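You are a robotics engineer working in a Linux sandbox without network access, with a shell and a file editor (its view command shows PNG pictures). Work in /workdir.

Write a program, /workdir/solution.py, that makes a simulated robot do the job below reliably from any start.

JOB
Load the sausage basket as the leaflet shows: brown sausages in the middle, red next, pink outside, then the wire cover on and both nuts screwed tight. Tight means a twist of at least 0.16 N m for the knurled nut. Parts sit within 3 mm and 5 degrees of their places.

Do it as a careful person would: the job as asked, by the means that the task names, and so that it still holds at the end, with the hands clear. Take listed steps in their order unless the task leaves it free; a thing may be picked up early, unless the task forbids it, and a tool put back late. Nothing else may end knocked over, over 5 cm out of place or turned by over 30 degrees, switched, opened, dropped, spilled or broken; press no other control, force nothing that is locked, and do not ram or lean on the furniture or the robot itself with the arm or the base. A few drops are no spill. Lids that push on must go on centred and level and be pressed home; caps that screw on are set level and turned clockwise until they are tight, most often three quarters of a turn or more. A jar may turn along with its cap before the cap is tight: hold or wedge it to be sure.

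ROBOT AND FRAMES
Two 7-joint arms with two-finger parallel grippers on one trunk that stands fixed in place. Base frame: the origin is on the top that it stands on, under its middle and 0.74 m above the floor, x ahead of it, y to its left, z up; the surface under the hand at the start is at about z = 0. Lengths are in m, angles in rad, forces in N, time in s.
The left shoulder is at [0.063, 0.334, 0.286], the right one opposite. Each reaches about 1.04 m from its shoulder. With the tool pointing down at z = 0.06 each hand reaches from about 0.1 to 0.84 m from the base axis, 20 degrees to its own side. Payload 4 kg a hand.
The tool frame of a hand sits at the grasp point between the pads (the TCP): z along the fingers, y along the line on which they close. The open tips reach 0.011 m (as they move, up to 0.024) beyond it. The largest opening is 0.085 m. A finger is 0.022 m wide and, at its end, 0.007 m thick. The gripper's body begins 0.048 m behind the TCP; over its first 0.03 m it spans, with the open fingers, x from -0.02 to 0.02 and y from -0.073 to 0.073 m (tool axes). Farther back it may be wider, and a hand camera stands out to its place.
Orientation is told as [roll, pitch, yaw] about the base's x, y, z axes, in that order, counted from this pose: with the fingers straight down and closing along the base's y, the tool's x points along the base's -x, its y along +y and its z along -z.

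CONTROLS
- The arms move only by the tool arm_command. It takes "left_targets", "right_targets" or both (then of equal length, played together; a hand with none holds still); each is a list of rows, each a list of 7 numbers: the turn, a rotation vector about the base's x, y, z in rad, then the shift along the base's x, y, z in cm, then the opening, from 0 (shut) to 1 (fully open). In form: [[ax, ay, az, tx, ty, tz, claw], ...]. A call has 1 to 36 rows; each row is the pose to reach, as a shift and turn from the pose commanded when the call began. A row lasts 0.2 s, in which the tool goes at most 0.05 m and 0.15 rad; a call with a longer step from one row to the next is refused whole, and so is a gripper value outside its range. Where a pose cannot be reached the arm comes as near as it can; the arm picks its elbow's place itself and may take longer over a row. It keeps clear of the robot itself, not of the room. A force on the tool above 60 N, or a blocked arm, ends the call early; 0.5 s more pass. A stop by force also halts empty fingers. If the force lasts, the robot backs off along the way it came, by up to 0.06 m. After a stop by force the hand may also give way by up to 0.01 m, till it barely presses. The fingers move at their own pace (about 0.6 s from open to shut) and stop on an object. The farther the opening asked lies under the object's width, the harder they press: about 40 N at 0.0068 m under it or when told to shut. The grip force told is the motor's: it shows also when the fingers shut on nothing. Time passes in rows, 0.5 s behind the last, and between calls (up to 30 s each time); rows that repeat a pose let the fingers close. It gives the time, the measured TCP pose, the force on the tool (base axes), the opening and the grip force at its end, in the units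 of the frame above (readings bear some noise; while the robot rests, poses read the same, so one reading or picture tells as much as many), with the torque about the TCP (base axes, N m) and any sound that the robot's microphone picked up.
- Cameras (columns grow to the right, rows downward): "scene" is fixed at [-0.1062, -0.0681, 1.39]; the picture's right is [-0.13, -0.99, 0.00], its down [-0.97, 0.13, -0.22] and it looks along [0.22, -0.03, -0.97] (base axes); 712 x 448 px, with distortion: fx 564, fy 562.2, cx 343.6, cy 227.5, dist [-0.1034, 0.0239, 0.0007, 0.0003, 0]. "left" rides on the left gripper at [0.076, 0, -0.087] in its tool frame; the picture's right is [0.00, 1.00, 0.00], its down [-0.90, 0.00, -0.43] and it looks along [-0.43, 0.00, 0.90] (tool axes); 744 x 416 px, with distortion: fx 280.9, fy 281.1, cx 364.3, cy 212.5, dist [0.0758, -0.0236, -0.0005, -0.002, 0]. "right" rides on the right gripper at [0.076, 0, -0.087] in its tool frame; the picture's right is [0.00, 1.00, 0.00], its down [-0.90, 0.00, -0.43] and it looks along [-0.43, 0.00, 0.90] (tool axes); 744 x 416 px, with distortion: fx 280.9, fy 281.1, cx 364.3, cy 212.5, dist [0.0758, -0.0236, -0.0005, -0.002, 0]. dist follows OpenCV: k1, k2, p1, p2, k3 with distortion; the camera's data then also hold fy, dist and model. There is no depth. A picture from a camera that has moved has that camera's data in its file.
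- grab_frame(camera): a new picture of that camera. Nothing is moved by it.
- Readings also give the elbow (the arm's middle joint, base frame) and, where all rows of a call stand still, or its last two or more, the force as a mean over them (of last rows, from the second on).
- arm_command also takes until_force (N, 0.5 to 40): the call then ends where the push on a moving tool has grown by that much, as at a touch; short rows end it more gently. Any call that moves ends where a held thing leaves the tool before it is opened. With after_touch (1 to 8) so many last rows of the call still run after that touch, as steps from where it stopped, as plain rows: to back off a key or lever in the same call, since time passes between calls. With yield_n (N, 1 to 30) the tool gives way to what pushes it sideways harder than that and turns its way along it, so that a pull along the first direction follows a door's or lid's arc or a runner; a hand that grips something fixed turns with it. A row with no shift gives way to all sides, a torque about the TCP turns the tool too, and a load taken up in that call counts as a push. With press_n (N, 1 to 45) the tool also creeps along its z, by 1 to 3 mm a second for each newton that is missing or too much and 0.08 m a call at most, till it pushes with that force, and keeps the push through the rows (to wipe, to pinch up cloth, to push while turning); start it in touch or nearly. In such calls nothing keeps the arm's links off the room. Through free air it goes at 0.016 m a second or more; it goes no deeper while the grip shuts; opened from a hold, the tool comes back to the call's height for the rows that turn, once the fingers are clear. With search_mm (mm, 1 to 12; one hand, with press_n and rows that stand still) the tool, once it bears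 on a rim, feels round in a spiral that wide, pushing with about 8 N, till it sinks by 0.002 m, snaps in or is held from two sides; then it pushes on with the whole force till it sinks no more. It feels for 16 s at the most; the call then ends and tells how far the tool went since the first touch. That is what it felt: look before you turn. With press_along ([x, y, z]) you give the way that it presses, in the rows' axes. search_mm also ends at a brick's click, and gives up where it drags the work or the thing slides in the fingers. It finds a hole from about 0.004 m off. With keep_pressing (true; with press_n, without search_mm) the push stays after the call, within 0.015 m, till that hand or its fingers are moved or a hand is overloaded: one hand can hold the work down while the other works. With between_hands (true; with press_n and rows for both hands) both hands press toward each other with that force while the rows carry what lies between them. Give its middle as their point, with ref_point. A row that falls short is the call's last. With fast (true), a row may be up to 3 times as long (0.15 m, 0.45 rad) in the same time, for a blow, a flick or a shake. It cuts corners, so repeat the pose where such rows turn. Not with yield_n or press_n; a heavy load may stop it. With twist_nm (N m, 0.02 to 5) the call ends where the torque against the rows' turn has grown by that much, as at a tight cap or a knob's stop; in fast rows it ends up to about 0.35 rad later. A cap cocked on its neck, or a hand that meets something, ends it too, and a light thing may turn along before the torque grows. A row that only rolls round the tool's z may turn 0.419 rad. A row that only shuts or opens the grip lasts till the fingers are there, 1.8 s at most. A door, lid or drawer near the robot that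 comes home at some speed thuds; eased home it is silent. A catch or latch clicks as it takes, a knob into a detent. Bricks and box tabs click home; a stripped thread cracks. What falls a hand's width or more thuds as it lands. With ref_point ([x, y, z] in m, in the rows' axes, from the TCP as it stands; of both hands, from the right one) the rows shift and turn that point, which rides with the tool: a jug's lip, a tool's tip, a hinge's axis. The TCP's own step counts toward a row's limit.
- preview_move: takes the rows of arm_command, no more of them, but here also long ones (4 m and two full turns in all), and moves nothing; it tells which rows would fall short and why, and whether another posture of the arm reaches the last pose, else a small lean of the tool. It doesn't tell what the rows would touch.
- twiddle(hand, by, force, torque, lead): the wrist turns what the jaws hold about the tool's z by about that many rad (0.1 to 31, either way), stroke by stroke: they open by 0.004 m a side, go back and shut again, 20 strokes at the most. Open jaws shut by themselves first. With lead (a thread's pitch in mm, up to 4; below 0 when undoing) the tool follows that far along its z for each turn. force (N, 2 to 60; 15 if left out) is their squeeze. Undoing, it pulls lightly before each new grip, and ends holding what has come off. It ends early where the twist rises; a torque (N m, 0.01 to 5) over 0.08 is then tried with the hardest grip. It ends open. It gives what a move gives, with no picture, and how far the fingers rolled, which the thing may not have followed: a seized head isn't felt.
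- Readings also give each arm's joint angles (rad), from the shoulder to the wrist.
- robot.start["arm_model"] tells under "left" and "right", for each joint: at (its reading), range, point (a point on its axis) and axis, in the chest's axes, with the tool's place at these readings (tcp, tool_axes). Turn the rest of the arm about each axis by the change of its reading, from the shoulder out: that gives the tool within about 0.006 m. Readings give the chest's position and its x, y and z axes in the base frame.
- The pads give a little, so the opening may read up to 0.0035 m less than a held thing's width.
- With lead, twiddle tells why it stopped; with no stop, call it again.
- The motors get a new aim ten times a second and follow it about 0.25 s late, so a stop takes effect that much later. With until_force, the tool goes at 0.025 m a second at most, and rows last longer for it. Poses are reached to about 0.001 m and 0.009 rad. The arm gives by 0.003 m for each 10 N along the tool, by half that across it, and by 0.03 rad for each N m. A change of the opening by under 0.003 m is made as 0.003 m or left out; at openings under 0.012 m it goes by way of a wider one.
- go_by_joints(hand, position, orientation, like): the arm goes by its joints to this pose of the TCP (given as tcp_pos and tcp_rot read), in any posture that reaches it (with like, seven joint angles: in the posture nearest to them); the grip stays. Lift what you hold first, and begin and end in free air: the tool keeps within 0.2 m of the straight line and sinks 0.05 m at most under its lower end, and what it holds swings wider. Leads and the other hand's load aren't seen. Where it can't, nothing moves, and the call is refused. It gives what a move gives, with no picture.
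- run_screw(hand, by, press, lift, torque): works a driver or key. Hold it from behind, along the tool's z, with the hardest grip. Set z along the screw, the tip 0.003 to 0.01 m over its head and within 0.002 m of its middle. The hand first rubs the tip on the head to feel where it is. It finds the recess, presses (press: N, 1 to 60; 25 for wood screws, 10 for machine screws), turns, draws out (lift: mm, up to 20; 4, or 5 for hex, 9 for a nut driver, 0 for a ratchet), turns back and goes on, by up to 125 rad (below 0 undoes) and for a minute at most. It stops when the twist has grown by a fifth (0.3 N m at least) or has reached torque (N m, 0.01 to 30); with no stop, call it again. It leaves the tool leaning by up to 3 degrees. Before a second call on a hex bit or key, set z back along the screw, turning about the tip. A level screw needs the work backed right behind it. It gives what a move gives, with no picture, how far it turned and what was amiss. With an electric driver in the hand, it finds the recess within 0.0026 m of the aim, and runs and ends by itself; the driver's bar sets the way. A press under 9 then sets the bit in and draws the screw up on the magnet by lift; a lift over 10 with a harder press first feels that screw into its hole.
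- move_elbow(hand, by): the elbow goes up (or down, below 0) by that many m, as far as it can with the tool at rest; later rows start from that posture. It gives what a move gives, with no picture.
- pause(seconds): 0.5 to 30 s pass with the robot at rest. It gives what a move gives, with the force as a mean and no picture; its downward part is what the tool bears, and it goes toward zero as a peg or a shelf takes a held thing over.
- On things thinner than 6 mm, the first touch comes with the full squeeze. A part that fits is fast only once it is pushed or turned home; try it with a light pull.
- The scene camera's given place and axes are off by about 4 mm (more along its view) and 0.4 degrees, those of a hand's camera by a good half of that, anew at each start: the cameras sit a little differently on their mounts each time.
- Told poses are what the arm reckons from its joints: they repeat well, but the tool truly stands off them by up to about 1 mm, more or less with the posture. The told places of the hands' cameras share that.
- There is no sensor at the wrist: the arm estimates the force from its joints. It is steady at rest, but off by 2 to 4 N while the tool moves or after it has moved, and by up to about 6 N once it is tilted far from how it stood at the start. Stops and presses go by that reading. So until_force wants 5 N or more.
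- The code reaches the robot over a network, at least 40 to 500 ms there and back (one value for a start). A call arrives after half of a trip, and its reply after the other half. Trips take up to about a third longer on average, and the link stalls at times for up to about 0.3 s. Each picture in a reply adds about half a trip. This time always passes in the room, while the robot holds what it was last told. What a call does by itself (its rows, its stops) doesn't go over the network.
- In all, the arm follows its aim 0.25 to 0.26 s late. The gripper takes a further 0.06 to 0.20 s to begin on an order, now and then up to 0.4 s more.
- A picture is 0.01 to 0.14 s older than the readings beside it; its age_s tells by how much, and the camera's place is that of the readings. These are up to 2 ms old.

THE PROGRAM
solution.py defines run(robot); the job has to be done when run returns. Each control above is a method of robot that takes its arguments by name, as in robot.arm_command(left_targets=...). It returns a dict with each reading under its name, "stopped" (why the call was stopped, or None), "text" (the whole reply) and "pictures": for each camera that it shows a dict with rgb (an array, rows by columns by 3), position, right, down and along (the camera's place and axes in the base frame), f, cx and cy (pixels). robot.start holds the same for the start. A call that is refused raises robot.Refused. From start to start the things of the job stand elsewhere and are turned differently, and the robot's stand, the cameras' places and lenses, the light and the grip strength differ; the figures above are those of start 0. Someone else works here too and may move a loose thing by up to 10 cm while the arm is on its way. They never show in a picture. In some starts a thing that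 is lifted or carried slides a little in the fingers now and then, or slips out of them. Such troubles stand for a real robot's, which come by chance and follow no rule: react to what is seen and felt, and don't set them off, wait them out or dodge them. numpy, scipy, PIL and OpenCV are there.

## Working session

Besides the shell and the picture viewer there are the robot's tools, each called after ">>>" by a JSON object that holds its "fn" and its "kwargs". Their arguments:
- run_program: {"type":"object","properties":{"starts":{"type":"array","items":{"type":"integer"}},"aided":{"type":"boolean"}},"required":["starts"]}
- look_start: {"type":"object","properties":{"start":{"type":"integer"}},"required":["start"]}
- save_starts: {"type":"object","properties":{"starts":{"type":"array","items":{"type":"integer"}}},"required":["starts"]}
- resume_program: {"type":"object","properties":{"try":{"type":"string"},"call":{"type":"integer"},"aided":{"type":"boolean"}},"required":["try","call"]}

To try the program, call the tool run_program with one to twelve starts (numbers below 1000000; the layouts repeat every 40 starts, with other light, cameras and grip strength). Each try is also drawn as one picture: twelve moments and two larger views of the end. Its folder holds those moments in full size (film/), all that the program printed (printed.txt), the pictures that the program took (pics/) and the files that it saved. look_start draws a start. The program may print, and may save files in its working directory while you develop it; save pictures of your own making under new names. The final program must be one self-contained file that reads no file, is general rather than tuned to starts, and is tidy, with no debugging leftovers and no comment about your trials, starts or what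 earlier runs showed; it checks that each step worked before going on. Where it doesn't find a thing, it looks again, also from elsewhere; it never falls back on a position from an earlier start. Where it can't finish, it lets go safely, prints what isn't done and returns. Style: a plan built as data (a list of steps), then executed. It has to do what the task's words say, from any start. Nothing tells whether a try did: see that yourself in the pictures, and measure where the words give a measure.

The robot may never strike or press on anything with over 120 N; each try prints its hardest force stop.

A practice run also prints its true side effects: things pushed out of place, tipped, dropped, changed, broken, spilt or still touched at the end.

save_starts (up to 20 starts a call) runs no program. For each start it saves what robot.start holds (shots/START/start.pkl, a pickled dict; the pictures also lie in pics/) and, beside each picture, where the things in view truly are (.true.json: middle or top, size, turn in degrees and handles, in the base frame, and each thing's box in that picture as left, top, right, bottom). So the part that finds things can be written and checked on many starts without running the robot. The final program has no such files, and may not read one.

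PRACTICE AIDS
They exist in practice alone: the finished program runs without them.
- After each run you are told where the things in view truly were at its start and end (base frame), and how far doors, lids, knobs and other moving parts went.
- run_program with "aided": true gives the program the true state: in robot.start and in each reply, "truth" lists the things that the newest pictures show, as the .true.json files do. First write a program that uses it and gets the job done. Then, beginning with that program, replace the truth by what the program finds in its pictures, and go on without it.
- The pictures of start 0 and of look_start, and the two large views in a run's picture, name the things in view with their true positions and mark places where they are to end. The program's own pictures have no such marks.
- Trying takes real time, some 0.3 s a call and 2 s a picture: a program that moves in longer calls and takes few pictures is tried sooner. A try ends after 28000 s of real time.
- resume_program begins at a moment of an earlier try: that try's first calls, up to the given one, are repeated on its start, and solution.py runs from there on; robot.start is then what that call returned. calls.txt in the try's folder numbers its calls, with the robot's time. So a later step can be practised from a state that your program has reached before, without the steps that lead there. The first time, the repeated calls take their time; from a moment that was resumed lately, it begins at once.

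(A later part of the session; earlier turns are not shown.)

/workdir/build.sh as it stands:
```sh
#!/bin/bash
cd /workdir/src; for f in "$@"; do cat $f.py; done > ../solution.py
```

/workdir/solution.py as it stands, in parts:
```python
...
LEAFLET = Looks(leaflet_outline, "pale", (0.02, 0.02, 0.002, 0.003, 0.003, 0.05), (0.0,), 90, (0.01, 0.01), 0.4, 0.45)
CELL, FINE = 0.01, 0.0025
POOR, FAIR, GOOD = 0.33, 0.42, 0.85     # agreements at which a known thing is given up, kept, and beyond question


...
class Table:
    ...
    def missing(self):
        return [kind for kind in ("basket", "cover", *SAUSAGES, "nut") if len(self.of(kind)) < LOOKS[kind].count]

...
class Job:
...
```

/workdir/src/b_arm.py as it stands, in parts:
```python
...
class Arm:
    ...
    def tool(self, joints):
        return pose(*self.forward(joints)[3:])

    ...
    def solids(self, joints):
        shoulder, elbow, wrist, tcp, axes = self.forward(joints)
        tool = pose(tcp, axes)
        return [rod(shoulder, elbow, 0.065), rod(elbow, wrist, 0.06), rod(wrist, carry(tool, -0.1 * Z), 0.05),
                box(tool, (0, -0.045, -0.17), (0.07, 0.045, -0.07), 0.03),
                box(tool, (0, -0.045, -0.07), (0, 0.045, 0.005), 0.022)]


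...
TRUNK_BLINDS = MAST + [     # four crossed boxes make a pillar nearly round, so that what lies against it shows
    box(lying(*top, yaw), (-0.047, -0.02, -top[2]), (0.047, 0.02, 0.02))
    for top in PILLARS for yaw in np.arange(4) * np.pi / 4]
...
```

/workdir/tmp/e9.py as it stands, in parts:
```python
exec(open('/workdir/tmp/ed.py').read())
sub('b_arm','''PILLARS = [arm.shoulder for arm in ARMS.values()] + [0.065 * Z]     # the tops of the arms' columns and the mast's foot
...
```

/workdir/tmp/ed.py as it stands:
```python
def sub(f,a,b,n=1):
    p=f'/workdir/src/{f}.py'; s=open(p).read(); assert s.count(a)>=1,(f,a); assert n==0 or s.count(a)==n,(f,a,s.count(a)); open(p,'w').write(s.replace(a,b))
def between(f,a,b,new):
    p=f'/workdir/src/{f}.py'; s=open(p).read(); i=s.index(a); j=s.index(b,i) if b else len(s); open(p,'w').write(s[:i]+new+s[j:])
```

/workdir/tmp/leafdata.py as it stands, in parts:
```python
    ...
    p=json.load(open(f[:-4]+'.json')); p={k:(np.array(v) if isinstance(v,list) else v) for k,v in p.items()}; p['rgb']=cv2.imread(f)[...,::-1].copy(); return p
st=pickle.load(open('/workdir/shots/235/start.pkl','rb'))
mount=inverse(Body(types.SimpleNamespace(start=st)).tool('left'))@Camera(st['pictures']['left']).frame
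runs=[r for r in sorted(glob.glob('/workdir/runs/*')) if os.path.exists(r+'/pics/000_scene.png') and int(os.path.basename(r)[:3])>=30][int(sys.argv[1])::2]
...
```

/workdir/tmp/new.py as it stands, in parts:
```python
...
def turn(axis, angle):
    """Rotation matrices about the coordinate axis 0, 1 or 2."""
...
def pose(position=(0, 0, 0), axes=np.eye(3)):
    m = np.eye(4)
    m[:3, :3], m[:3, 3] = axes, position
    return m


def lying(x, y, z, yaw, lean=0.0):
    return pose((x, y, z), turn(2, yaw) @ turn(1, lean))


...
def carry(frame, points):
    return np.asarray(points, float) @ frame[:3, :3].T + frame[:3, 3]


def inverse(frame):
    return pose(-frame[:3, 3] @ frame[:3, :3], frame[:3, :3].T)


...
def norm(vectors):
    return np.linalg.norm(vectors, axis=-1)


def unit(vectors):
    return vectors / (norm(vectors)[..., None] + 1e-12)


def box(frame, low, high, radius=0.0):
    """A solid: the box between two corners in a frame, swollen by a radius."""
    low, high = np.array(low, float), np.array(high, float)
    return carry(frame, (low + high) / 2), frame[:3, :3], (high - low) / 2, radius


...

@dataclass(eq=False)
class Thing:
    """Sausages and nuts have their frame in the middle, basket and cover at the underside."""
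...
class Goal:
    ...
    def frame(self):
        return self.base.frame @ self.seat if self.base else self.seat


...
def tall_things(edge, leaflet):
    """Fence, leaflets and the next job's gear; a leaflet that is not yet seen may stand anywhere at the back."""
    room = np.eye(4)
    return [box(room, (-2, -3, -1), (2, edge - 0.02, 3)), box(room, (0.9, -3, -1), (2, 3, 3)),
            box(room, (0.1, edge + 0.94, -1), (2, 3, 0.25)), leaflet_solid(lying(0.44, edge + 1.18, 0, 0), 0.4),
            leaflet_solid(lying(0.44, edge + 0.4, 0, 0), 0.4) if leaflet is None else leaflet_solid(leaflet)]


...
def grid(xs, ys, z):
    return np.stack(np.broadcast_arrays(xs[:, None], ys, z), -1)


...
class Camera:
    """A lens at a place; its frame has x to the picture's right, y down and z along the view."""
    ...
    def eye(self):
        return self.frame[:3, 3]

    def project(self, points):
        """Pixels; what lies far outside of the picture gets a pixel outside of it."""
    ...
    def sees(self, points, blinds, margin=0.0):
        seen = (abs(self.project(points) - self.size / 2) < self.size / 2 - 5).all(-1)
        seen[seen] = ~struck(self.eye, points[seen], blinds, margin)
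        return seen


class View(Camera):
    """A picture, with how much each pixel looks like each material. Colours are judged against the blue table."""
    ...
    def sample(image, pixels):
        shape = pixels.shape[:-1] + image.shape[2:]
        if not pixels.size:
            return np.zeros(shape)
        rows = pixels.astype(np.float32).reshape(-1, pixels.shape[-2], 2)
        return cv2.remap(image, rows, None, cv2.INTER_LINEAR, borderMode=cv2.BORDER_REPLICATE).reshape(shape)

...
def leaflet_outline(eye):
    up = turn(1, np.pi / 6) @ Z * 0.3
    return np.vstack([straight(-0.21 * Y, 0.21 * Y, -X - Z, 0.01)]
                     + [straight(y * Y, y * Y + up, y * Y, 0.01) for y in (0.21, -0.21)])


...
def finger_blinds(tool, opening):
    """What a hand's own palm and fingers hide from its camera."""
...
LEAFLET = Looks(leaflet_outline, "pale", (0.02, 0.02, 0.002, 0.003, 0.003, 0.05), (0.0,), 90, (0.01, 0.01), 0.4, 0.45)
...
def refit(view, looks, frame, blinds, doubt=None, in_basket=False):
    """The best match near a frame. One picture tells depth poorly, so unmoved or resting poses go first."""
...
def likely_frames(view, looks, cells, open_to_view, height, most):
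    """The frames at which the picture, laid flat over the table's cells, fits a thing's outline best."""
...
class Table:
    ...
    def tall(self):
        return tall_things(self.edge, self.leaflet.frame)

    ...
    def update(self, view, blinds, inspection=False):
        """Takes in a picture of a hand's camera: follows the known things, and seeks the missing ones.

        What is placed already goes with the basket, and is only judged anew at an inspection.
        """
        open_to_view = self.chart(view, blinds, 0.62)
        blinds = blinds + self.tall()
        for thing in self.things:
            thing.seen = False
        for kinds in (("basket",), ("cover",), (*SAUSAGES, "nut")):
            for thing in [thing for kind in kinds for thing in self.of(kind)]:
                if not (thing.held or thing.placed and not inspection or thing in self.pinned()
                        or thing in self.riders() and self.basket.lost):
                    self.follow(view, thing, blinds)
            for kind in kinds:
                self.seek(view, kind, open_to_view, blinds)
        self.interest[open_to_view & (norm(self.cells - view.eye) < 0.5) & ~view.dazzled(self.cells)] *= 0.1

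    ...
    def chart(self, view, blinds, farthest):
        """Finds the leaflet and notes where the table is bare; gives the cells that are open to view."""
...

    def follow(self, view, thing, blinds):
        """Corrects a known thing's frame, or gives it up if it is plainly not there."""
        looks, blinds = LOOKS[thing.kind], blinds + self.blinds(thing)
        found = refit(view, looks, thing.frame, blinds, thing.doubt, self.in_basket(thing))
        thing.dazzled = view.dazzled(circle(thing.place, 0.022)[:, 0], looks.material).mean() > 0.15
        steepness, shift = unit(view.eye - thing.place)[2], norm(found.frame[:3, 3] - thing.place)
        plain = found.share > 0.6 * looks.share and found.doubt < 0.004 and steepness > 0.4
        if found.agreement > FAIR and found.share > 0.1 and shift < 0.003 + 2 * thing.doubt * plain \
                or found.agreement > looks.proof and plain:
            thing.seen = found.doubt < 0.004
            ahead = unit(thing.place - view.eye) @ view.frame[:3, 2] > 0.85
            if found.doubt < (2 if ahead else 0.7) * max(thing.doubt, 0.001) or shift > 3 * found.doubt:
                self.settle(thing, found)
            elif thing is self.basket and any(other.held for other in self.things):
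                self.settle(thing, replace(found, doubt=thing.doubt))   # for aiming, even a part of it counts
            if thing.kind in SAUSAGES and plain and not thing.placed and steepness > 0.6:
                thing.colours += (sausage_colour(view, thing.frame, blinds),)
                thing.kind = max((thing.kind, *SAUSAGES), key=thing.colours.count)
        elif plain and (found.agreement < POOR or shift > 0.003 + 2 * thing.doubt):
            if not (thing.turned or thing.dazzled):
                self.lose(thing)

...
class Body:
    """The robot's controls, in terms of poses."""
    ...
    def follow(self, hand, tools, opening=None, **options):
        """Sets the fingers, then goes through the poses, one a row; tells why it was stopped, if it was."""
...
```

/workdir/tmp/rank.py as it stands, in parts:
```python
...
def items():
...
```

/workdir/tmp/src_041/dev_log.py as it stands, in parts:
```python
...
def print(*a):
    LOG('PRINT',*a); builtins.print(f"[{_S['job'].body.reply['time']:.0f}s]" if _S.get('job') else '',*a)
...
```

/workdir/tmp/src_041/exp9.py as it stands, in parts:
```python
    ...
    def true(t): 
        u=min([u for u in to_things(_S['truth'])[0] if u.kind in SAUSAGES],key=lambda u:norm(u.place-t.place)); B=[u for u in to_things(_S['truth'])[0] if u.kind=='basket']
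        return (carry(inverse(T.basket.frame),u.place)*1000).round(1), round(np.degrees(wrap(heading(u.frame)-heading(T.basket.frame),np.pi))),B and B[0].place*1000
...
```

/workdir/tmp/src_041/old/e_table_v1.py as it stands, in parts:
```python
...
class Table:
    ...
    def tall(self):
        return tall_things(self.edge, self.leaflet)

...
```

```bash
cd /workdir; export OMP_NUM_THREADS=1; cat > tmp/leaff.py <<'E'
import sys,types
src=open('/workdir/tmp/leafan.py').read(); exec(src[:src.index("acc=[")])
def load(f):
    p=json.load(open(f[:-4]+'.json')); p={k:(np.array(v) if isinstance(v,list) else v) for k,v in p.items()}; p['rgb']=cv2.imread(f)[...,::-1].copy(); return p
st=pickle.load(open('/workdir/shots/235/start.pkl','rb'))
mount=inverse(Body(types.SimpleNamespace(start=st)).tool('left'))@Camera(st['pictures']['left']).frame
byf=collections.defaultdict(list)
for d in D: byf[d['f']].append(d)
for f,ds in byf.items():
    v=View(load(f)); bl=TRUNK_BLINDS+([] if 'scene' in f else finger_blinds(v.frame@inverse(mount),0.085 if ds[0]['i']<8 else 0.04))
    for d in ds:
        def blue(P):
            P=carry(d['frame'],P); s=v.sees(P,bl,0.003); return (s.mean(), v.sample(v.materials['table'],v.project(P))[s].mean() if s.any() else np.nan)
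        d['front']=blue(grid(np.array([-0.008,-0.014]),np.linspace(-0.2,0.2,41),0.0))
        for k,s in (('l',1),('r',-1)):
            d[k]=blue(grid(np.linspace(-0.005,0.015,5),s*np.array([0.22,0.225,0.23]),0.0))
        d['eye']=v.eye
pickle.dump(D,open('/workdir/tmp/leafall.pkl','wb'))
E
python tmp/leaff.py >/dev/null; cat > tmp/leafan2.py <<'E'
import pickle,numpy as np,collections
np.set_printoptions(precision=3,suppress=True,linewidth=200)
D=pickle.load(open('/workdir/tmp/leafall.pkl','rb'))
acc=[d for d in D if d['a']>0.45 and d['s']>0.4 and d['d']<0.02 and d['blue']<0.03]
for d in acc: d['good']=abs(d['e'][0])<0.025 and abs(d['e'][1])<0.018
for g in (True,False):
    S=[d for d in acc if d['good']==g]; print(g,len(S))
    print(' front',np.nanpercentile([d['front'][1] for d in S],[0,2,10,50,90,100]))
    print(' side min',np.nanpercentile([np.nanmin([d['l'][1],d['r'][1],2]) for d in S],[0,2,5,10,20,50,90,100]))
for d in acc:
    if not d['good']: print(d['f'][14:],d['e'],round(d['a'],2),np.array([d['front'],d['l'],d['r']]).ravel())
E
python tmp/leafan2.py
```

```text
True 398
 front [0.455 0.587 0.97  1.    1.    1.   ]
 side min [0.    0.    0.19  0.451 0.694 0.868 1.    2.   ]
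False 20
 front [0.    0.    0.    0.992 1.    1.   ]
 side min [0.    0.    0.    0.    0.    0.202 2.    2.   ]
030_start1/pics/014_left.png [ 0.002 -0.069 -0.011] 0.67 [0.805 1.    1.    0.2   0.      nan]
037_start82/pics/000_left.png [0.039 0.006 0.007] 0.49 [0.939 0.    1.    1.    0.      nan]
037_start82/pics/000_left.png [0.039 0.006 0.006] 0.48 [0.939 0.    1.    1.    0.      nan]
040_start143/pics/000_scene.png [ 0.06  -0.012  0.026] 0.49 [1. 0. 1. 0. 1. 1.]
045_start222/pics/010_left.png [ 0.004 -0.03   0.   ] 0.65 [0.805 1.    0.      nan 0.      nan]
049_start234/pics/007_left.png [-0.001  0.021  0.005] 0.78 [0.793 0.988 0.      nan 0.      nan]
049_start236/pics/000_right.png [ 0.002  0.035 -0.001] 0.46 [1.    1.    0.733 1.    1.    0.2  ]
049_start240/pics/000_scene.png [ 0.069 -0.037  0.044] 0.48 [1.    0.    1.    0.    1.    0.989]
049_start242/pics/007_left.png [-0.001  0.081 -0.005] 0.81 [0.732 1.    0.      nan 0.      nan]
036_start57/pics/000_right.png [ 0.071  0.041 -0.021] 0.64 [0.805 0.    0.      nan 1.    0.   ]
037_start108/pics/007_left.png [0.002 0.036 0.004] 0.69 [0.878 1.    0.      nan 0.      nan]
039_start143/pics/000_scene.png [ 0.06  -0.012  0.026] 0.49 [1. 0. 1. 0. 1. 1.]
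039_start143/pics/014_scene.png [ 0.06  -0.012  0.026] 0.47 [1. 0. 1. 0. 1. 1.]
040_start201/pics/011_right.png [ 0.002 -0.052 -0.004] 0.62 [0.841 1.    1.    0.207 0.      nan]
040_start207/pics/000_right.png [ 0.063  0.044 -0.002] 0.7 [0.683 0.    0.      nan 1.    0.   ]
040_start209/pics/037_left.png [ 0.004  0.111 -0.   ] 0.69 [0.817 0.985 0.      nan 1.    0.202]
040_start209/pics/037_left.png [ 0.004  0.088 -0.   ] 0.63 [0.866 1.    0.      nan 1.    0.201]
045_start233/pics/010_left.png [ 0.003  0.026 -0.004] 0.46 [0.744 1.    1.    1.    0.      nan]
049_start241/pics/006_left.png [ 0.001  0.081 -0.003] 0.81 [0.805 0.996 0.      nan 0.133 0.   ]
049_start241/pics/017_left.png [ 0.002  0.045 -0.001] 0.46 [0.72  0.999 0.933 1.    0.      nan]
```

```bash
cd /workdir; cat > tmp/leafan3.py <<'E'
import pickle,numpy as np,collections
np.set_printoptions(precision=3,suppress=True,linewidth=200)
D=pickle.load(open('/workdir/tmp/leafall.pkl','rb'))
R=collections.defaultdict(list)
for d in D: R[d['run']].append(d)
def ev(name,score,least,first=False,show=False):
    res=[]
    for upto in (3,5,8,14):
        none=bad=0
        for run,ds in R.items():
            c=[d for d in ds if d['i']<upto and score(d)>least]
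            if not c: none+=1; continue
            if first: i0=min(d['i'] for d in c); b=max([d for d in c if d['i']==i0],key=score)
            else: b=max(c,key=score)
            w=not(abs(b['e'][0])<0.025 and abs(b['e'][1])<0.018); bad+=w
            if w and show: print('   ',upto,b['f'][14:],b['e'],round(score(b),2))
        res.append((none,bad))
    print(name,len(R),res)
ok=lambda d,s=0.4:(d['s']>s)*(d['d']<0.02)
fr=lambda d:np.nan_to_num(d['front'][1],nan=1)
ev('old',lambda d:d['a']*ok(d),0.45,True,True)
ev('best',lambda d:d['a']*ok(d),0.45)
ev('blue',lambda d:d['a']*ok(d)-3*d['blue'],0.45)
ev('blue front',lambda d:d['a']*ok(d)-3*d['blue']-0.5*(1-fr(d)),0.45)
ev('+share',lambda d:(d['a']*ok(d)-3*d['blue']-0.5*(1-fr(d))>0.45)*(d['a']*d['s']**.5),0.1,show=True)
ev('a*sqrt s',lambda d:(d['a']*d['s']**.5*(d['d']<0.02)-3*d['blue']-0.5*(1-fr(d))),0.4,show=True)
ev('a*sqrt s -d',lambda d:(d['a']*d['s']**.5-20*d['d']-3*d['blue']-0.5*(1-fr(d))),0.33,show=True)
ev('a*s',lambda d:(d['a']*d['s']*(d['d']<0.02)-3*d['blue']-0.5*(1-fr(d))),0.35,show=True)
E
python tmp/leafan3.py
```

```text
    3 049_start235/pics/000_right.png [-0.124  0.113 -0.015] 0.48
    5 049_start235/pics/000_right.png [-0.124  0.113 -0.015] 0.48
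    8 049_start235/pics/000_right.png [-0.124  0.113 -0.015] 0.48
    14 049_start235/pics/000_right.png [-0.124  0.113 -0.015] 0.48
old 102 [(0, 1), (0, 1), (0, 1), (0, 1)]
best 102 [(0, 1), (0, 1), (0, 1), (0, 1)]
blue 102 [(1, 0), (1, 0), (1, 0), (0, 0)]
blue front 102 [(1, 0), (1, 0), (1, 0), (0, 0)]
+share 102 [(1, 0), (1, 0), (1, 0), (0, 0)]
    5 037_start115/pics/004_left.png [ 0.008 -0.071 -0.001] 0.53
a*sqrt s 102 [(3, 0), (1, 1), (0, 0), (0, 0)]
    5 037_start115/pics/004_left.png [ 0.008 -0.071 -0.001] 0.47
a*sqrt s -d 102 [(2, 0), (0, 1), (0, 0), (0, 0)]
a*s 102 [(2, 0), (1, 0), (1, 0), (1, 0)]
```

```bash
cd /workdir; cat > tmp/leafan4.py <<'E'
src=open('/workdir/tmp/leafan3.py').read(); exec(src[:src.index("ev('old'")])
for kd,ks,least in ((30,0.3,0.25),(30,0.3,0.3),(20,0.3,0.3),(30,0.5,0.2),(30,0.5,0.25),(40,0.3,0.25)):
  for smin in (0.4,0.3):
    sc=lambda d:(d['a']-kd*d['d']-3*d['blue']-ks*(1-d['s']))*(d['s']>smin)*(d['d']<0.02)
    ev(f'{kd} {ks} {least} {smin}',sc,least,show=True)
    best=[max(ds,key=sc) for ds in R.values()]
    print('     best proofs',np.percentile([sc(b) for b in best],[0,5,25,50,75]),'|ex|',np.percentile([abs(b['e'][0]) for b in best],[50,90,100]),'top false',np.sort([sc(d) for d in D if not(abs(d['e'][0])<0.025 and abs(d['e'][1])<0.018)])[-4:])
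E
python tmp/leafan4.py
```

```text
30 0.3 0.25 0.4 102 [(1, 0), (1, 0), (1, 0), (0, 0)]
     best proofs [0.337 0.615 0.764 0.81  0.839] |ex| [0.002 0.006 0.013] top false [nan nan nan nan]
30 0.3 0.25 0.3 102 [(0, 0), (0, 0), (0, 0), (0, 0)]
     best proofs [0.337 0.625 0.764 0.81  0.839] |ex| [0.002 0.006 0.013] top false [nan nan nan nan]
30 0.3 0.3 0.4 102 [(2, 0), (2, 0), (1, 0), (0, 0)]
     best proofs [0.337 0.615 0.764 0.81  0.839] |ex| [0.002 0.006 0.013] top false [nan nan nan nan]
30 0.3 0.3 0.3 102 [(1, 0), (1, 0), (0, 0), (0, 0)]
     best proofs [0.337 0.625 0.764 0.81  0.839] |ex| [0.002 0.006 0.013] top false [nan nan nan nan]
20 0.3 0.3 0.4 102 [(1, 0), (1, 0), (1, 0), (0, 0)]
     best proofs [0.361 0.634 0.785 0.834 0.86 ] |ex| [0.002 0.006 0.016] top false [nan nan nan nan]
20 0.3 0.3 0.3 102 [(0, 0), (0, 0), (0, 0), (0, 0)]
     best proofs [0.426 0.649 0.785 0.834 0.86 ] |ex| [0.002 0.006 0.016] top false [nan nan nan nan]
30 0.5 0.2 0.4 102 [(1, 0), (1, 0), (1, 0), (0, 0)]
     best proofs [0.26  0.541 0.715 0.774 0.806] |ex| [0.002 0.006 0.016] top false [nan nan nan nan]
30 0.5 0.2 0.3 102 [(0, 0), (0, 0), (0, 0), (0, 0)]
     best proofs [0.274 0.546 0.715 0.774 0.806] |ex| [0.002 0.006 0.016] top false [nan nan nan nan]
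30 0.5 0.25 0.4 102 [(2, 0), (1, 0), (1, 0), (0, 0)]
     best proofs [0.26  0.541 0.715 0.774 0.806] |ex| [0.002 0.006 0.016] top false [nan nan nan nan]
30 0.5 0.25 0.3 102 [(2, 0), (0, 0), (0, 0), (0, 0)]
     best proofs [0.274 0.546 0.715 0.774 0.806] |ex| [0.002 0.006 0.016] top false [nan nan nan nan]
40 0.3 0.25 0.4 102 [(2, 0), (2, 0), (1, 0), (0, 0)]
     best proofs [0.308 0.597 0.736 0.788 0.82 ] |ex| [0.002 0.005 0.01 ] top false [nan nan nan nan]
40 0.3 0.25 0.3 102 [(1, 0), (1, 0), (0, 0), (0, 0)]
     best proofs [0.308 0.599 0.737 0.788 0.82 ] |ex| [0.002 0.005 0.01 ] top false [nan nan nan nan]
```

```bash
cd /workdir; grep -n -i "leaflet" src/*.py | grep -v dev_; cat tmp/ed.py
```

```text
src/c_things.py:194:def leaflet_solid(frame, half_width=0.21):
src/c_things.py:195:    """A leaflet that leans back from the middle of its front foot."""
src/c_things.py:199:def tall_things(edge, leaflet):
src/c_things.py:200:    """Fence, leaflets and the next job's gear; a leaflet that is not yet seen may stand anywhere at the back."""
src/c_things.py:203:            box(room, (0.1, edge + 0.94, -1), (2, 3, 0.25)), leaflet_solid(lying(0.44, edge + 1.18, 0, 0), 0.4),
src/c_things.py:204:            leaflet_solid(lying(0.44, edge + 0.4, 0, 0), 0.4) if leaflet is None else leaflet_solid(leaflet)]
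src/d_view.py:193:def leaflet_outline(eye):
src/e_table.py:63:LEAFLET = Looks(leaflet_outline, "pale", (0.02, 0.02, 0.002, 0.003, 0.003, 0.05), (0.0,), 90, (0.01, 0.01), 0.4, 0.45)
src/e_table.py:171:        self.leaflet = Thing("leaflet", None, doubt=0.02)
src/e_table.py:189:        return tall_things(self.edge, self.leaflet.frame)
src/e_table.py:245:        """Seeks leaflet and sausages in the scene camera's picture; for the latter it is lined up with the basket."""
src/e_table.py:246:        self.seek_leaflet(scene, blinds)
src/e_table.py:255:    def seek_leaflet(self, scene, blinds):
src/e_table.py:256:        if self.leaflet.frame is None:
src/e_table.py:260:        """Finds the leaflet and notes where the table is bare; gives the cells that are open to view."""
src/e_table.py:262:        open_to_view, leaflet = near & view.sees(self.cells + 0.015 * Z, blinds), self.leaflet
src/e_table.py:263:        starts = [leaflet.frame] if leaflet.frame is not None else [
src/e_table.py:264:            start for start in likely_frames(view, LEAFLET, self.cells, open_to_view, 0.0, 12)
src/e_table.py:266:        matches = [refit(view, LEAFLET, start, blinds) for start in starts]
src/e_table.py:268:            if found.agreement > LEAFLET.proof and found.share > LEAFLET.share and found.doubt < leaflet.doubt:
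src/e_table.py:269:                leaflet.frame, leaflet.doubt = found.frame, found.doubt
src/g_job.py:34:        self.table.seek_leaflet(scene, self.body.blinds())
src/g_job.py:104:        elif set(table.missing()) & set(SAUSAGES) or table.leaflet.frame is None:
def sub(f,a,b,n=1):
    p=f'/workdir/src/{f}.py'; s=open(p).read(); assert s.count(a)>=1,(f,a); assert n==0 or s.count(a)==n,(f,a,s.count(a)); open(p,'w').write(s.replace(a,b))
def between(f,a,b,new):
    p=f'/workdir/src/{f}.py'; s=open(p).read(); i=s.index(a); j=s.index(b,i) if b else len(s); open(p,'w').write(s[:i]+new+s[j:])
```

```bash
cd /workdir; export OMP_NUM_THREADS=1; python - <<'E'
exec(open('/workdir/tmp/ed.py').read())
sub('c_things','''def leaflet_solid(frame, half_width=0.21):
    """A leaflet that leans back from the middle of its front foot."""
    return box(frame @ pose(axes=turn(1, np.pi / 6)), (0, -half_width, -0.05), (0.15, half_width, 0.305))
''','''LEAFLET_FACE = lying(0, 0, 0, 0, np.pi / 6)     # it leans back from its frame, the middle of its front foot


def leaflet_solid(frame, half_width=0.21):
    return box(frame @ LEAFLET_FACE, (0, -half_width, -0.05), (0.15, half_width, 0.305))
''')
sub('d_view',"    up = turn(1, np.pi / 6) @ Z * 0.3\n","    up = carry(LEAFLET_FACE, 0.3 * Z)\n")
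sub('e_table','''@dataclass
class Looks:''','''def odd_leaflet(view, frame, blinds):
    """No table shows through a leaflet's face."""
    face = carry(frame @ LEAFLET_FACE, np.roll(grid(np.linspace(-0.2, 0.2, 41), np.linspace(0.01, 0.12, 12), 0), 1, -1))
    blue = view.sample(view.materials["table"], view.project(face))[view.sees(face, blinds, 0.003)]
    return 3 * blue.sum() / max(len(blue), 1)


@dataclass
class Looks:''')
sub('e_table',"(0.01, 0.01), 0.4, 0.45)","(0.01, 0.01), 0.3, 0.55)")
sub('e_table','self.leaflet = Thing("leaflet", None, doubt=0.02)','self.leaflet, self.leaflet_proof = None, LEAFLET.proof')
sub('e_table','tall_things(self.edge, self.leaflet.frame)','tall_things(self.edge, self.leaflet)')
sub('e_table','''        open_to_view = self.chart(view, blinds, 0.62)
        blinds = blinds + self.tall()
''','''        self.seek_leaflet(view, blinds)
        blinds = blinds + self.tall()
        open_to_view = self.open_to_view(view, blinds)
        clear = open_to_view & view.sees(self.cells, blinds + self.solids(), 0.005)
        self.bare[clear] = view.sample(view.materials["table"], view.project(self.cells))[clear] > 0.4
''')
between('e_table','    def seek_leaflet(self, scene, blinds):','    def follow(self','''    def open_to_view(self, view, blinds):
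        """The cells that a picture shows well enough."""
        sights = view.eye - self.cells
        near = norm(sights) < (2.0 if view.eye[2] > 0.9 else 0.62)
        return near & (unit(sights)[..., 2] > 0.45) & view.sees(self.cells + 0.015 * Z, blinds)

    def seek_leaflet(self, view, blinds):
        """Keeps the leaflet's frame from the picture that bears it out best."""
        if self.leaflet_proof > 1:
            return
        for start in likely_frames(view, LEAFLET, self.cells, self.open_to_view(view, blinds), 0.0, 12):
            if start[0, 0] > 0.9 and start[0, 3] > 0.38 and start[1, 3] < self.edge + 0.65:
                found = refit(view, LEAFLET, start, blinds)
                proof = found.agreement + 0.3 * found.share - 30 * found.doubt - odd_leaflet(view, found.frame, blinds)
                if found.share > LEAFLET.share and proof > self.leaflet_proof:
                    self.leaflet, self.leaflet_proof = found.frame, proof

''')
sub('g_job','table.leaflet.frame is None','table.leaflet is None')
E
python - <<'E'
import pickle,glob,json
z=[json.load(open(f))['position'] for f in glob.glob('/workdir/runs/*/pics/000_scene.json')]
import numpy as np; z=np.array(z); print(np.unique(z.round(1),axis=0))
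z=[json.load(open(f))['position'][2] for f in glob.glob('/workdir/runs/04[59]*/pics/*_[lr]*.json')]; print(max(z))
E
```

```text
[[-0.8  0.7  1.1]
 [-0.5  0.8  1.2]
 [-0.4  0.3  1.1]
 [-0.4  0.9  1.1]
 [-0.4  0.9  1.4]
 [-0.3  0.4  0.7]
 [-0.3  0.5  0.7]
 [-0.3  0.9  0.8]
 [-0.2 -0.5  1.3]
 [-0.2 -0.4  1.4]
 [-0.2 -0.3  1.4]
 [-0.2 -0.2  1.4]
 [-0.2 -0.1  1.4]
 [-0.2 -0.   1.3]
 [-0.2 -0.   1.4]
 [-0.2  0.1  1.3]
 [-0.2  0.2  0.8]
 [-0.2  0.2  1. ]
 [-0.2  0.2  1.3]
 [-0.2  0.3  0.9]
 [-0.2  0.4  0.9]
 [-0.1 -0.7  1.1]
 [-0.1 -0.4  1. ]
 [-0.1 -0.4  1.5]
 [-0.1 -0.3  1. ]
 [-0.1 -0.2  1. ]
 [-0.1 -0.2  1.1]
 [-0.1 -0.2  1.3]
 [-0.1 -0.2  1.4]
 [-0.1 -0.2  1.5]
 [-0.1 -0.1  1. ]
 [-0.1 -0.1  1.4]
 [-0.1  0.   0.8]
 [-0.1 -0.   1. ]
 [-0.1 -0.   1.1]
 [-0.1 -0.   1.4]
 [-0.1  0.1  0.9]
 [-0.1  0.1  1. ]
 [-0.1  0.1  1.1]
 [-0.1  0.1  1.4]
 [-0.1  0.2  0.8]
 [-0.1  0.2  1. ]
 [-0.1  0.3  0.7]
 [-0.1  0.3  0.9]
 [-0.1  0.4  0.7]
 [-0.1  0.4  0.8]
 [ 0.  -0.8  1.1]
 [-0.  -0.6  1.1]
 [-0.  -0.2  1.1]
 [-0.  -0.1  1. ]
 [-0.  -0.1  1.1]
 [ 0.  -0.   1. ]
 [-0.   0.   1.1]
 [ 0.   0.1  1. ]
 [ 0.   0.1  1.1]
 [ 0.   0.2  0.9]
 [-0.   0.2  1. ]
 [-0.   0.2  1.1]
 [-0.   0.3  0.7]
 [-0.   0.3  0.8]
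 [-0.   0.4  0.9]
 [ 0.1 -0.3  1.1]
 [ 0.1 -0.2  1.1]
 [ 0.1 -0.1  1.1]
 [ 0.1 -0.   1. ]
 [ 0.1 -0.   1.1]]
0.4385
```

```bash
cd /workdir; export OMP_NUM_THREADS=1; python - <<'E'
exec(open('/workdir/tmp/ed.py').read())
sub('e_table','''    def open_to_view(self, view, blinds):
        """The cells that a picture shows well enough."""
        sights = view.eye - self.cells
        near = norm(sights) < (2.0 if view.eye[2] > 0.9 else 0.62)
        return near & (unit(sights)[..., 2] > 0.45) & view.sees(self.cells + 0.015 * Z, blinds)

    def seek_leaflet(self, view, blinds):''','''    def open_to_view(self, view, blinds, farthest):
        """The cells that a picture shows well enough."""
        sights = view.eye - self.cells
        return (norm(sights) < farthest) & (unit(sights)[..., 2] > 0.45) & view.sees(self.cells + 0.015 * Z, blinds)

    def seek_leaflet(self, view, blinds, farthest=np.inf):''')
sub('e_table','self.open_to_view(view, blinds), 0.0, 12)','self.open_to_view(view, blinds, farthest), 0.0, 12)')
sub('e_table','''        self.seek_leaflet(view, blinds)
        blinds = blinds + self.tall()
        open_to_view = self.open_to_view(view, blinds)
''','''        self.seek_leaflet(view, blinds, HAND_SIGHT)
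        blinds = blinds + self.tall()
        open_to_view = self.open_to_view(view, blinds, HAND_SIGHT)
''')
sub('e_table','CELL, FINE = 0.01, 0.0025\n','CELL, FINE = 0.01, 0.0025\nHAND_SIGHT = 0.62   # how far a hand\'s camera is trusted\n')
E
./build.sh a_head b_arm c_things d_view e_table f_body g_job; awk 'length>120' solution.py; grep -n "chart\|leaflet\.frame" solution.py; cp solution.py tmp/new2.py
cat > tmp/leafall.py <<'E'
import sys,pickle,json,types,cv2,glob,os,numpy as np,time
exec(open('/workdir/tmp/new2.py').read())
np.set_printoptions(precision=3,suppress=True,linewidth=200)
for n in sorted(int(os.path.basename(p)) for p in glob.glob('/workdir/shots/*'))[int(sys.argv[1])::2]:
    st=pickle.load(open(f'/workdir/shots/{n}/start.pkl','rb')); t0=time.time(); T=Job(types.SimpleNamespace(start=st)).table
    tr=[lying(*t['centre'][:2],0,np.radians(t['yaw'])+np.pi/2)@lying(-0.095,0,0,0) for f in glob.glob(f'/workdir/shots/{n}/pics/*.true.json') for t in json.load(open(f))['things'] if t['name']=='leaflet' and t['centre'][1]<T.edge+0.65]
    print(n,round(T.leaflet_proof,2),None if T.leaflet is None else (T.leaflet[:2,3]-(tr[0][:2,3] if tr else 0)),T.missing(),round(time.time()-t0,1))
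E
(python tmp/leafall.py 0 > tmp/o0 & python tmp/leafall.py 1 > tmp/o1; wait); sort -n tmp/o0 tmp/o1
```

```text
Still running in the background as job /tmp/bash_jobs.1000/9b6ccd3132c7 (pid 13458).
```

```bash
cd /workdir; cat /tmp/bash_jobs.1000/9b6ccd3132c7/std*
```

```text
0 1.15 [-0.002 -0.   ] ['basket', 'brown', 'red', 'pink', 'nut'] 27.8
1 1.14 [-0.002  0.002] ['basket', 'brown', 'red', 'pink'] 19.1
2 1.15 [-0.002 -0.   ] ['red', 'pink', 'nut'] 52.7
3 1.18 [-0.003  0.001] ['basket', 'brown', 'red', 'pink', 'nut'] 28.6
4 0.94 [ 0.468 -0.429] ['brown', 'red', 'pink', 'nut'] 27.4
5 1.13 [-0.001  0.002] ['brown', 'red', 'pink'] 14.3
6 1.13 [-0.001 -0.001] ['brown', 'red', 'pink'] 43.1
7 1.06 [-0.001  0.001] ['brown', 'pink', 'nut'] 34.7
8 1.15 [-0.001  0.001] ['basket', 'brown', 'red', 'pink'] 14.0
9 0.94 [ 0.498 -0.279] ['basket', 'red', 'pink', 'nut'] 35.1
10 1.13 [-0.001  0.   ] ['brown', 'pink'] 13.1
11 1.11 [-0.001 -0.   ] ['basket', 'brown', 'red', 'pink'] 27.5
12 1.03 [-0. -0.] ['basket', 'brown', 'red', 'pink', 'nut'] 35.1
13 0.96 [ 0.524 -0.473] ['cover', 'brown', 'red', 'nut'] 33.7
14 1.09 [-0.001 -0.   ] ['basket', 'brown', 'red', 'pink'] 32.5
15 1.06 [ 0.518 -0.382] ['cover', 'red', 'pink', 'nut'] 25.4
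16 1.14 [-0.     0.001] ['basket', 'brown', 'red', 'pink'] 29.0
17 1.04 [-0.001  0.001] ['brown', 'red', 'pink', 'nut'] 45.2
18 1.15 [-0.002 -0.   ] ['basket', 'brown', 'red', 'pink', 'nut'] 30.2
19 1.04 [-0.    -0.001] ['brown', 'red', 'pink', 'nut'] 33.0
20 1.11 [-0.002 -0.   ] ['basket', 'brown', 'red', 'pink'] 15.4
21 1.13 [-0.002  0.001] ['basket', 'brown', 'red', 'pink'] 12.7
22 1.1 [-0.002 -0.001] ['basket', 'red', 'pink', 'nut'] 30.8
23 1.02 [-0.002 -0.001] ['brown', 'red', 'pink'] 29.6
24 1.13 [-0.002  0.001] ['basket', 'brown', 'red', 'pink', 'nut'] 16.9
25 1.06 [-0.     0.001] ['red', 'pink'] 24.1
26 1.11 [ 0.001 -0.002] ['basket', 'brown', 'red', 'pink'] 28.2
27 0.89 [-0.     0.001] ['basket', 'brown', 'red', 'pink'] 19.9
28 1.15 [-0.005 -0.002] ['basket', 'brown', 'red', 'pink'] 12.3
29 1.11 [ 0.504 -0.39 ] ['brown', 'red', 'pink', 'nut'] 21.9
30 1.14 [-0.002 -0.002] ['basket', 'brown', 'red', 'pink'] 25.6
31 1.11 [0. 0.] ['brown', 'red', 'pink'] 23.8
32 1.11 [-0.001 -0.002] ['basket', 'brown', 'red', 'pink', 'nut'] 42.7
33 1.13 [-0.001  0.   ] ['basket', 'brown', 'red', 'pink'] 24.3
34 1.15 [-0.001  0.   ] ['basket', 'brown', 'red', 'pink', 'nut'] 29.2
35 0.81 [ 0.528 -0.473] ['cover', 'brown', 'red', 'pink'] 21.4
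36 0.9 [-0.002 -0.002] ['basket', 'brown', 'red', 'pink'] 28.2
37 1.11 [0.001 0.   ] ['brown', 'red', 'pink'] 14.6
38 1.1 [-0.001  0.   ] ['basket', 'brown', 'red', 'pink'] 25.9
39 1.1 [-0.001 -0.   ] ['brown', 'red', 'pink', 'nut'] 42.4
235 0.85 [ 0.529 -0.491] ['red'] 29.6
```

```bash
cd /workdir; ls runs/049_start237/pics/*.png | tail -3; f=$(ls runs/049_start237/pics/*.png | tail -1); python - "$f" <<'E'
import cv2,sys
im=cv2.imread(sys.argv[1]); cv2.imwrite('/workdir/tmp/g.png',cv2.resize(im,None,fx=1.6,fy=1.6,interpolation=cv2.INTER_CUBIC))
E
```

```text
runs/049_start237/pics/410_right.png
runs/049_start237/pics/413_right.png
runs/049_start237/pics/518_right.png
```

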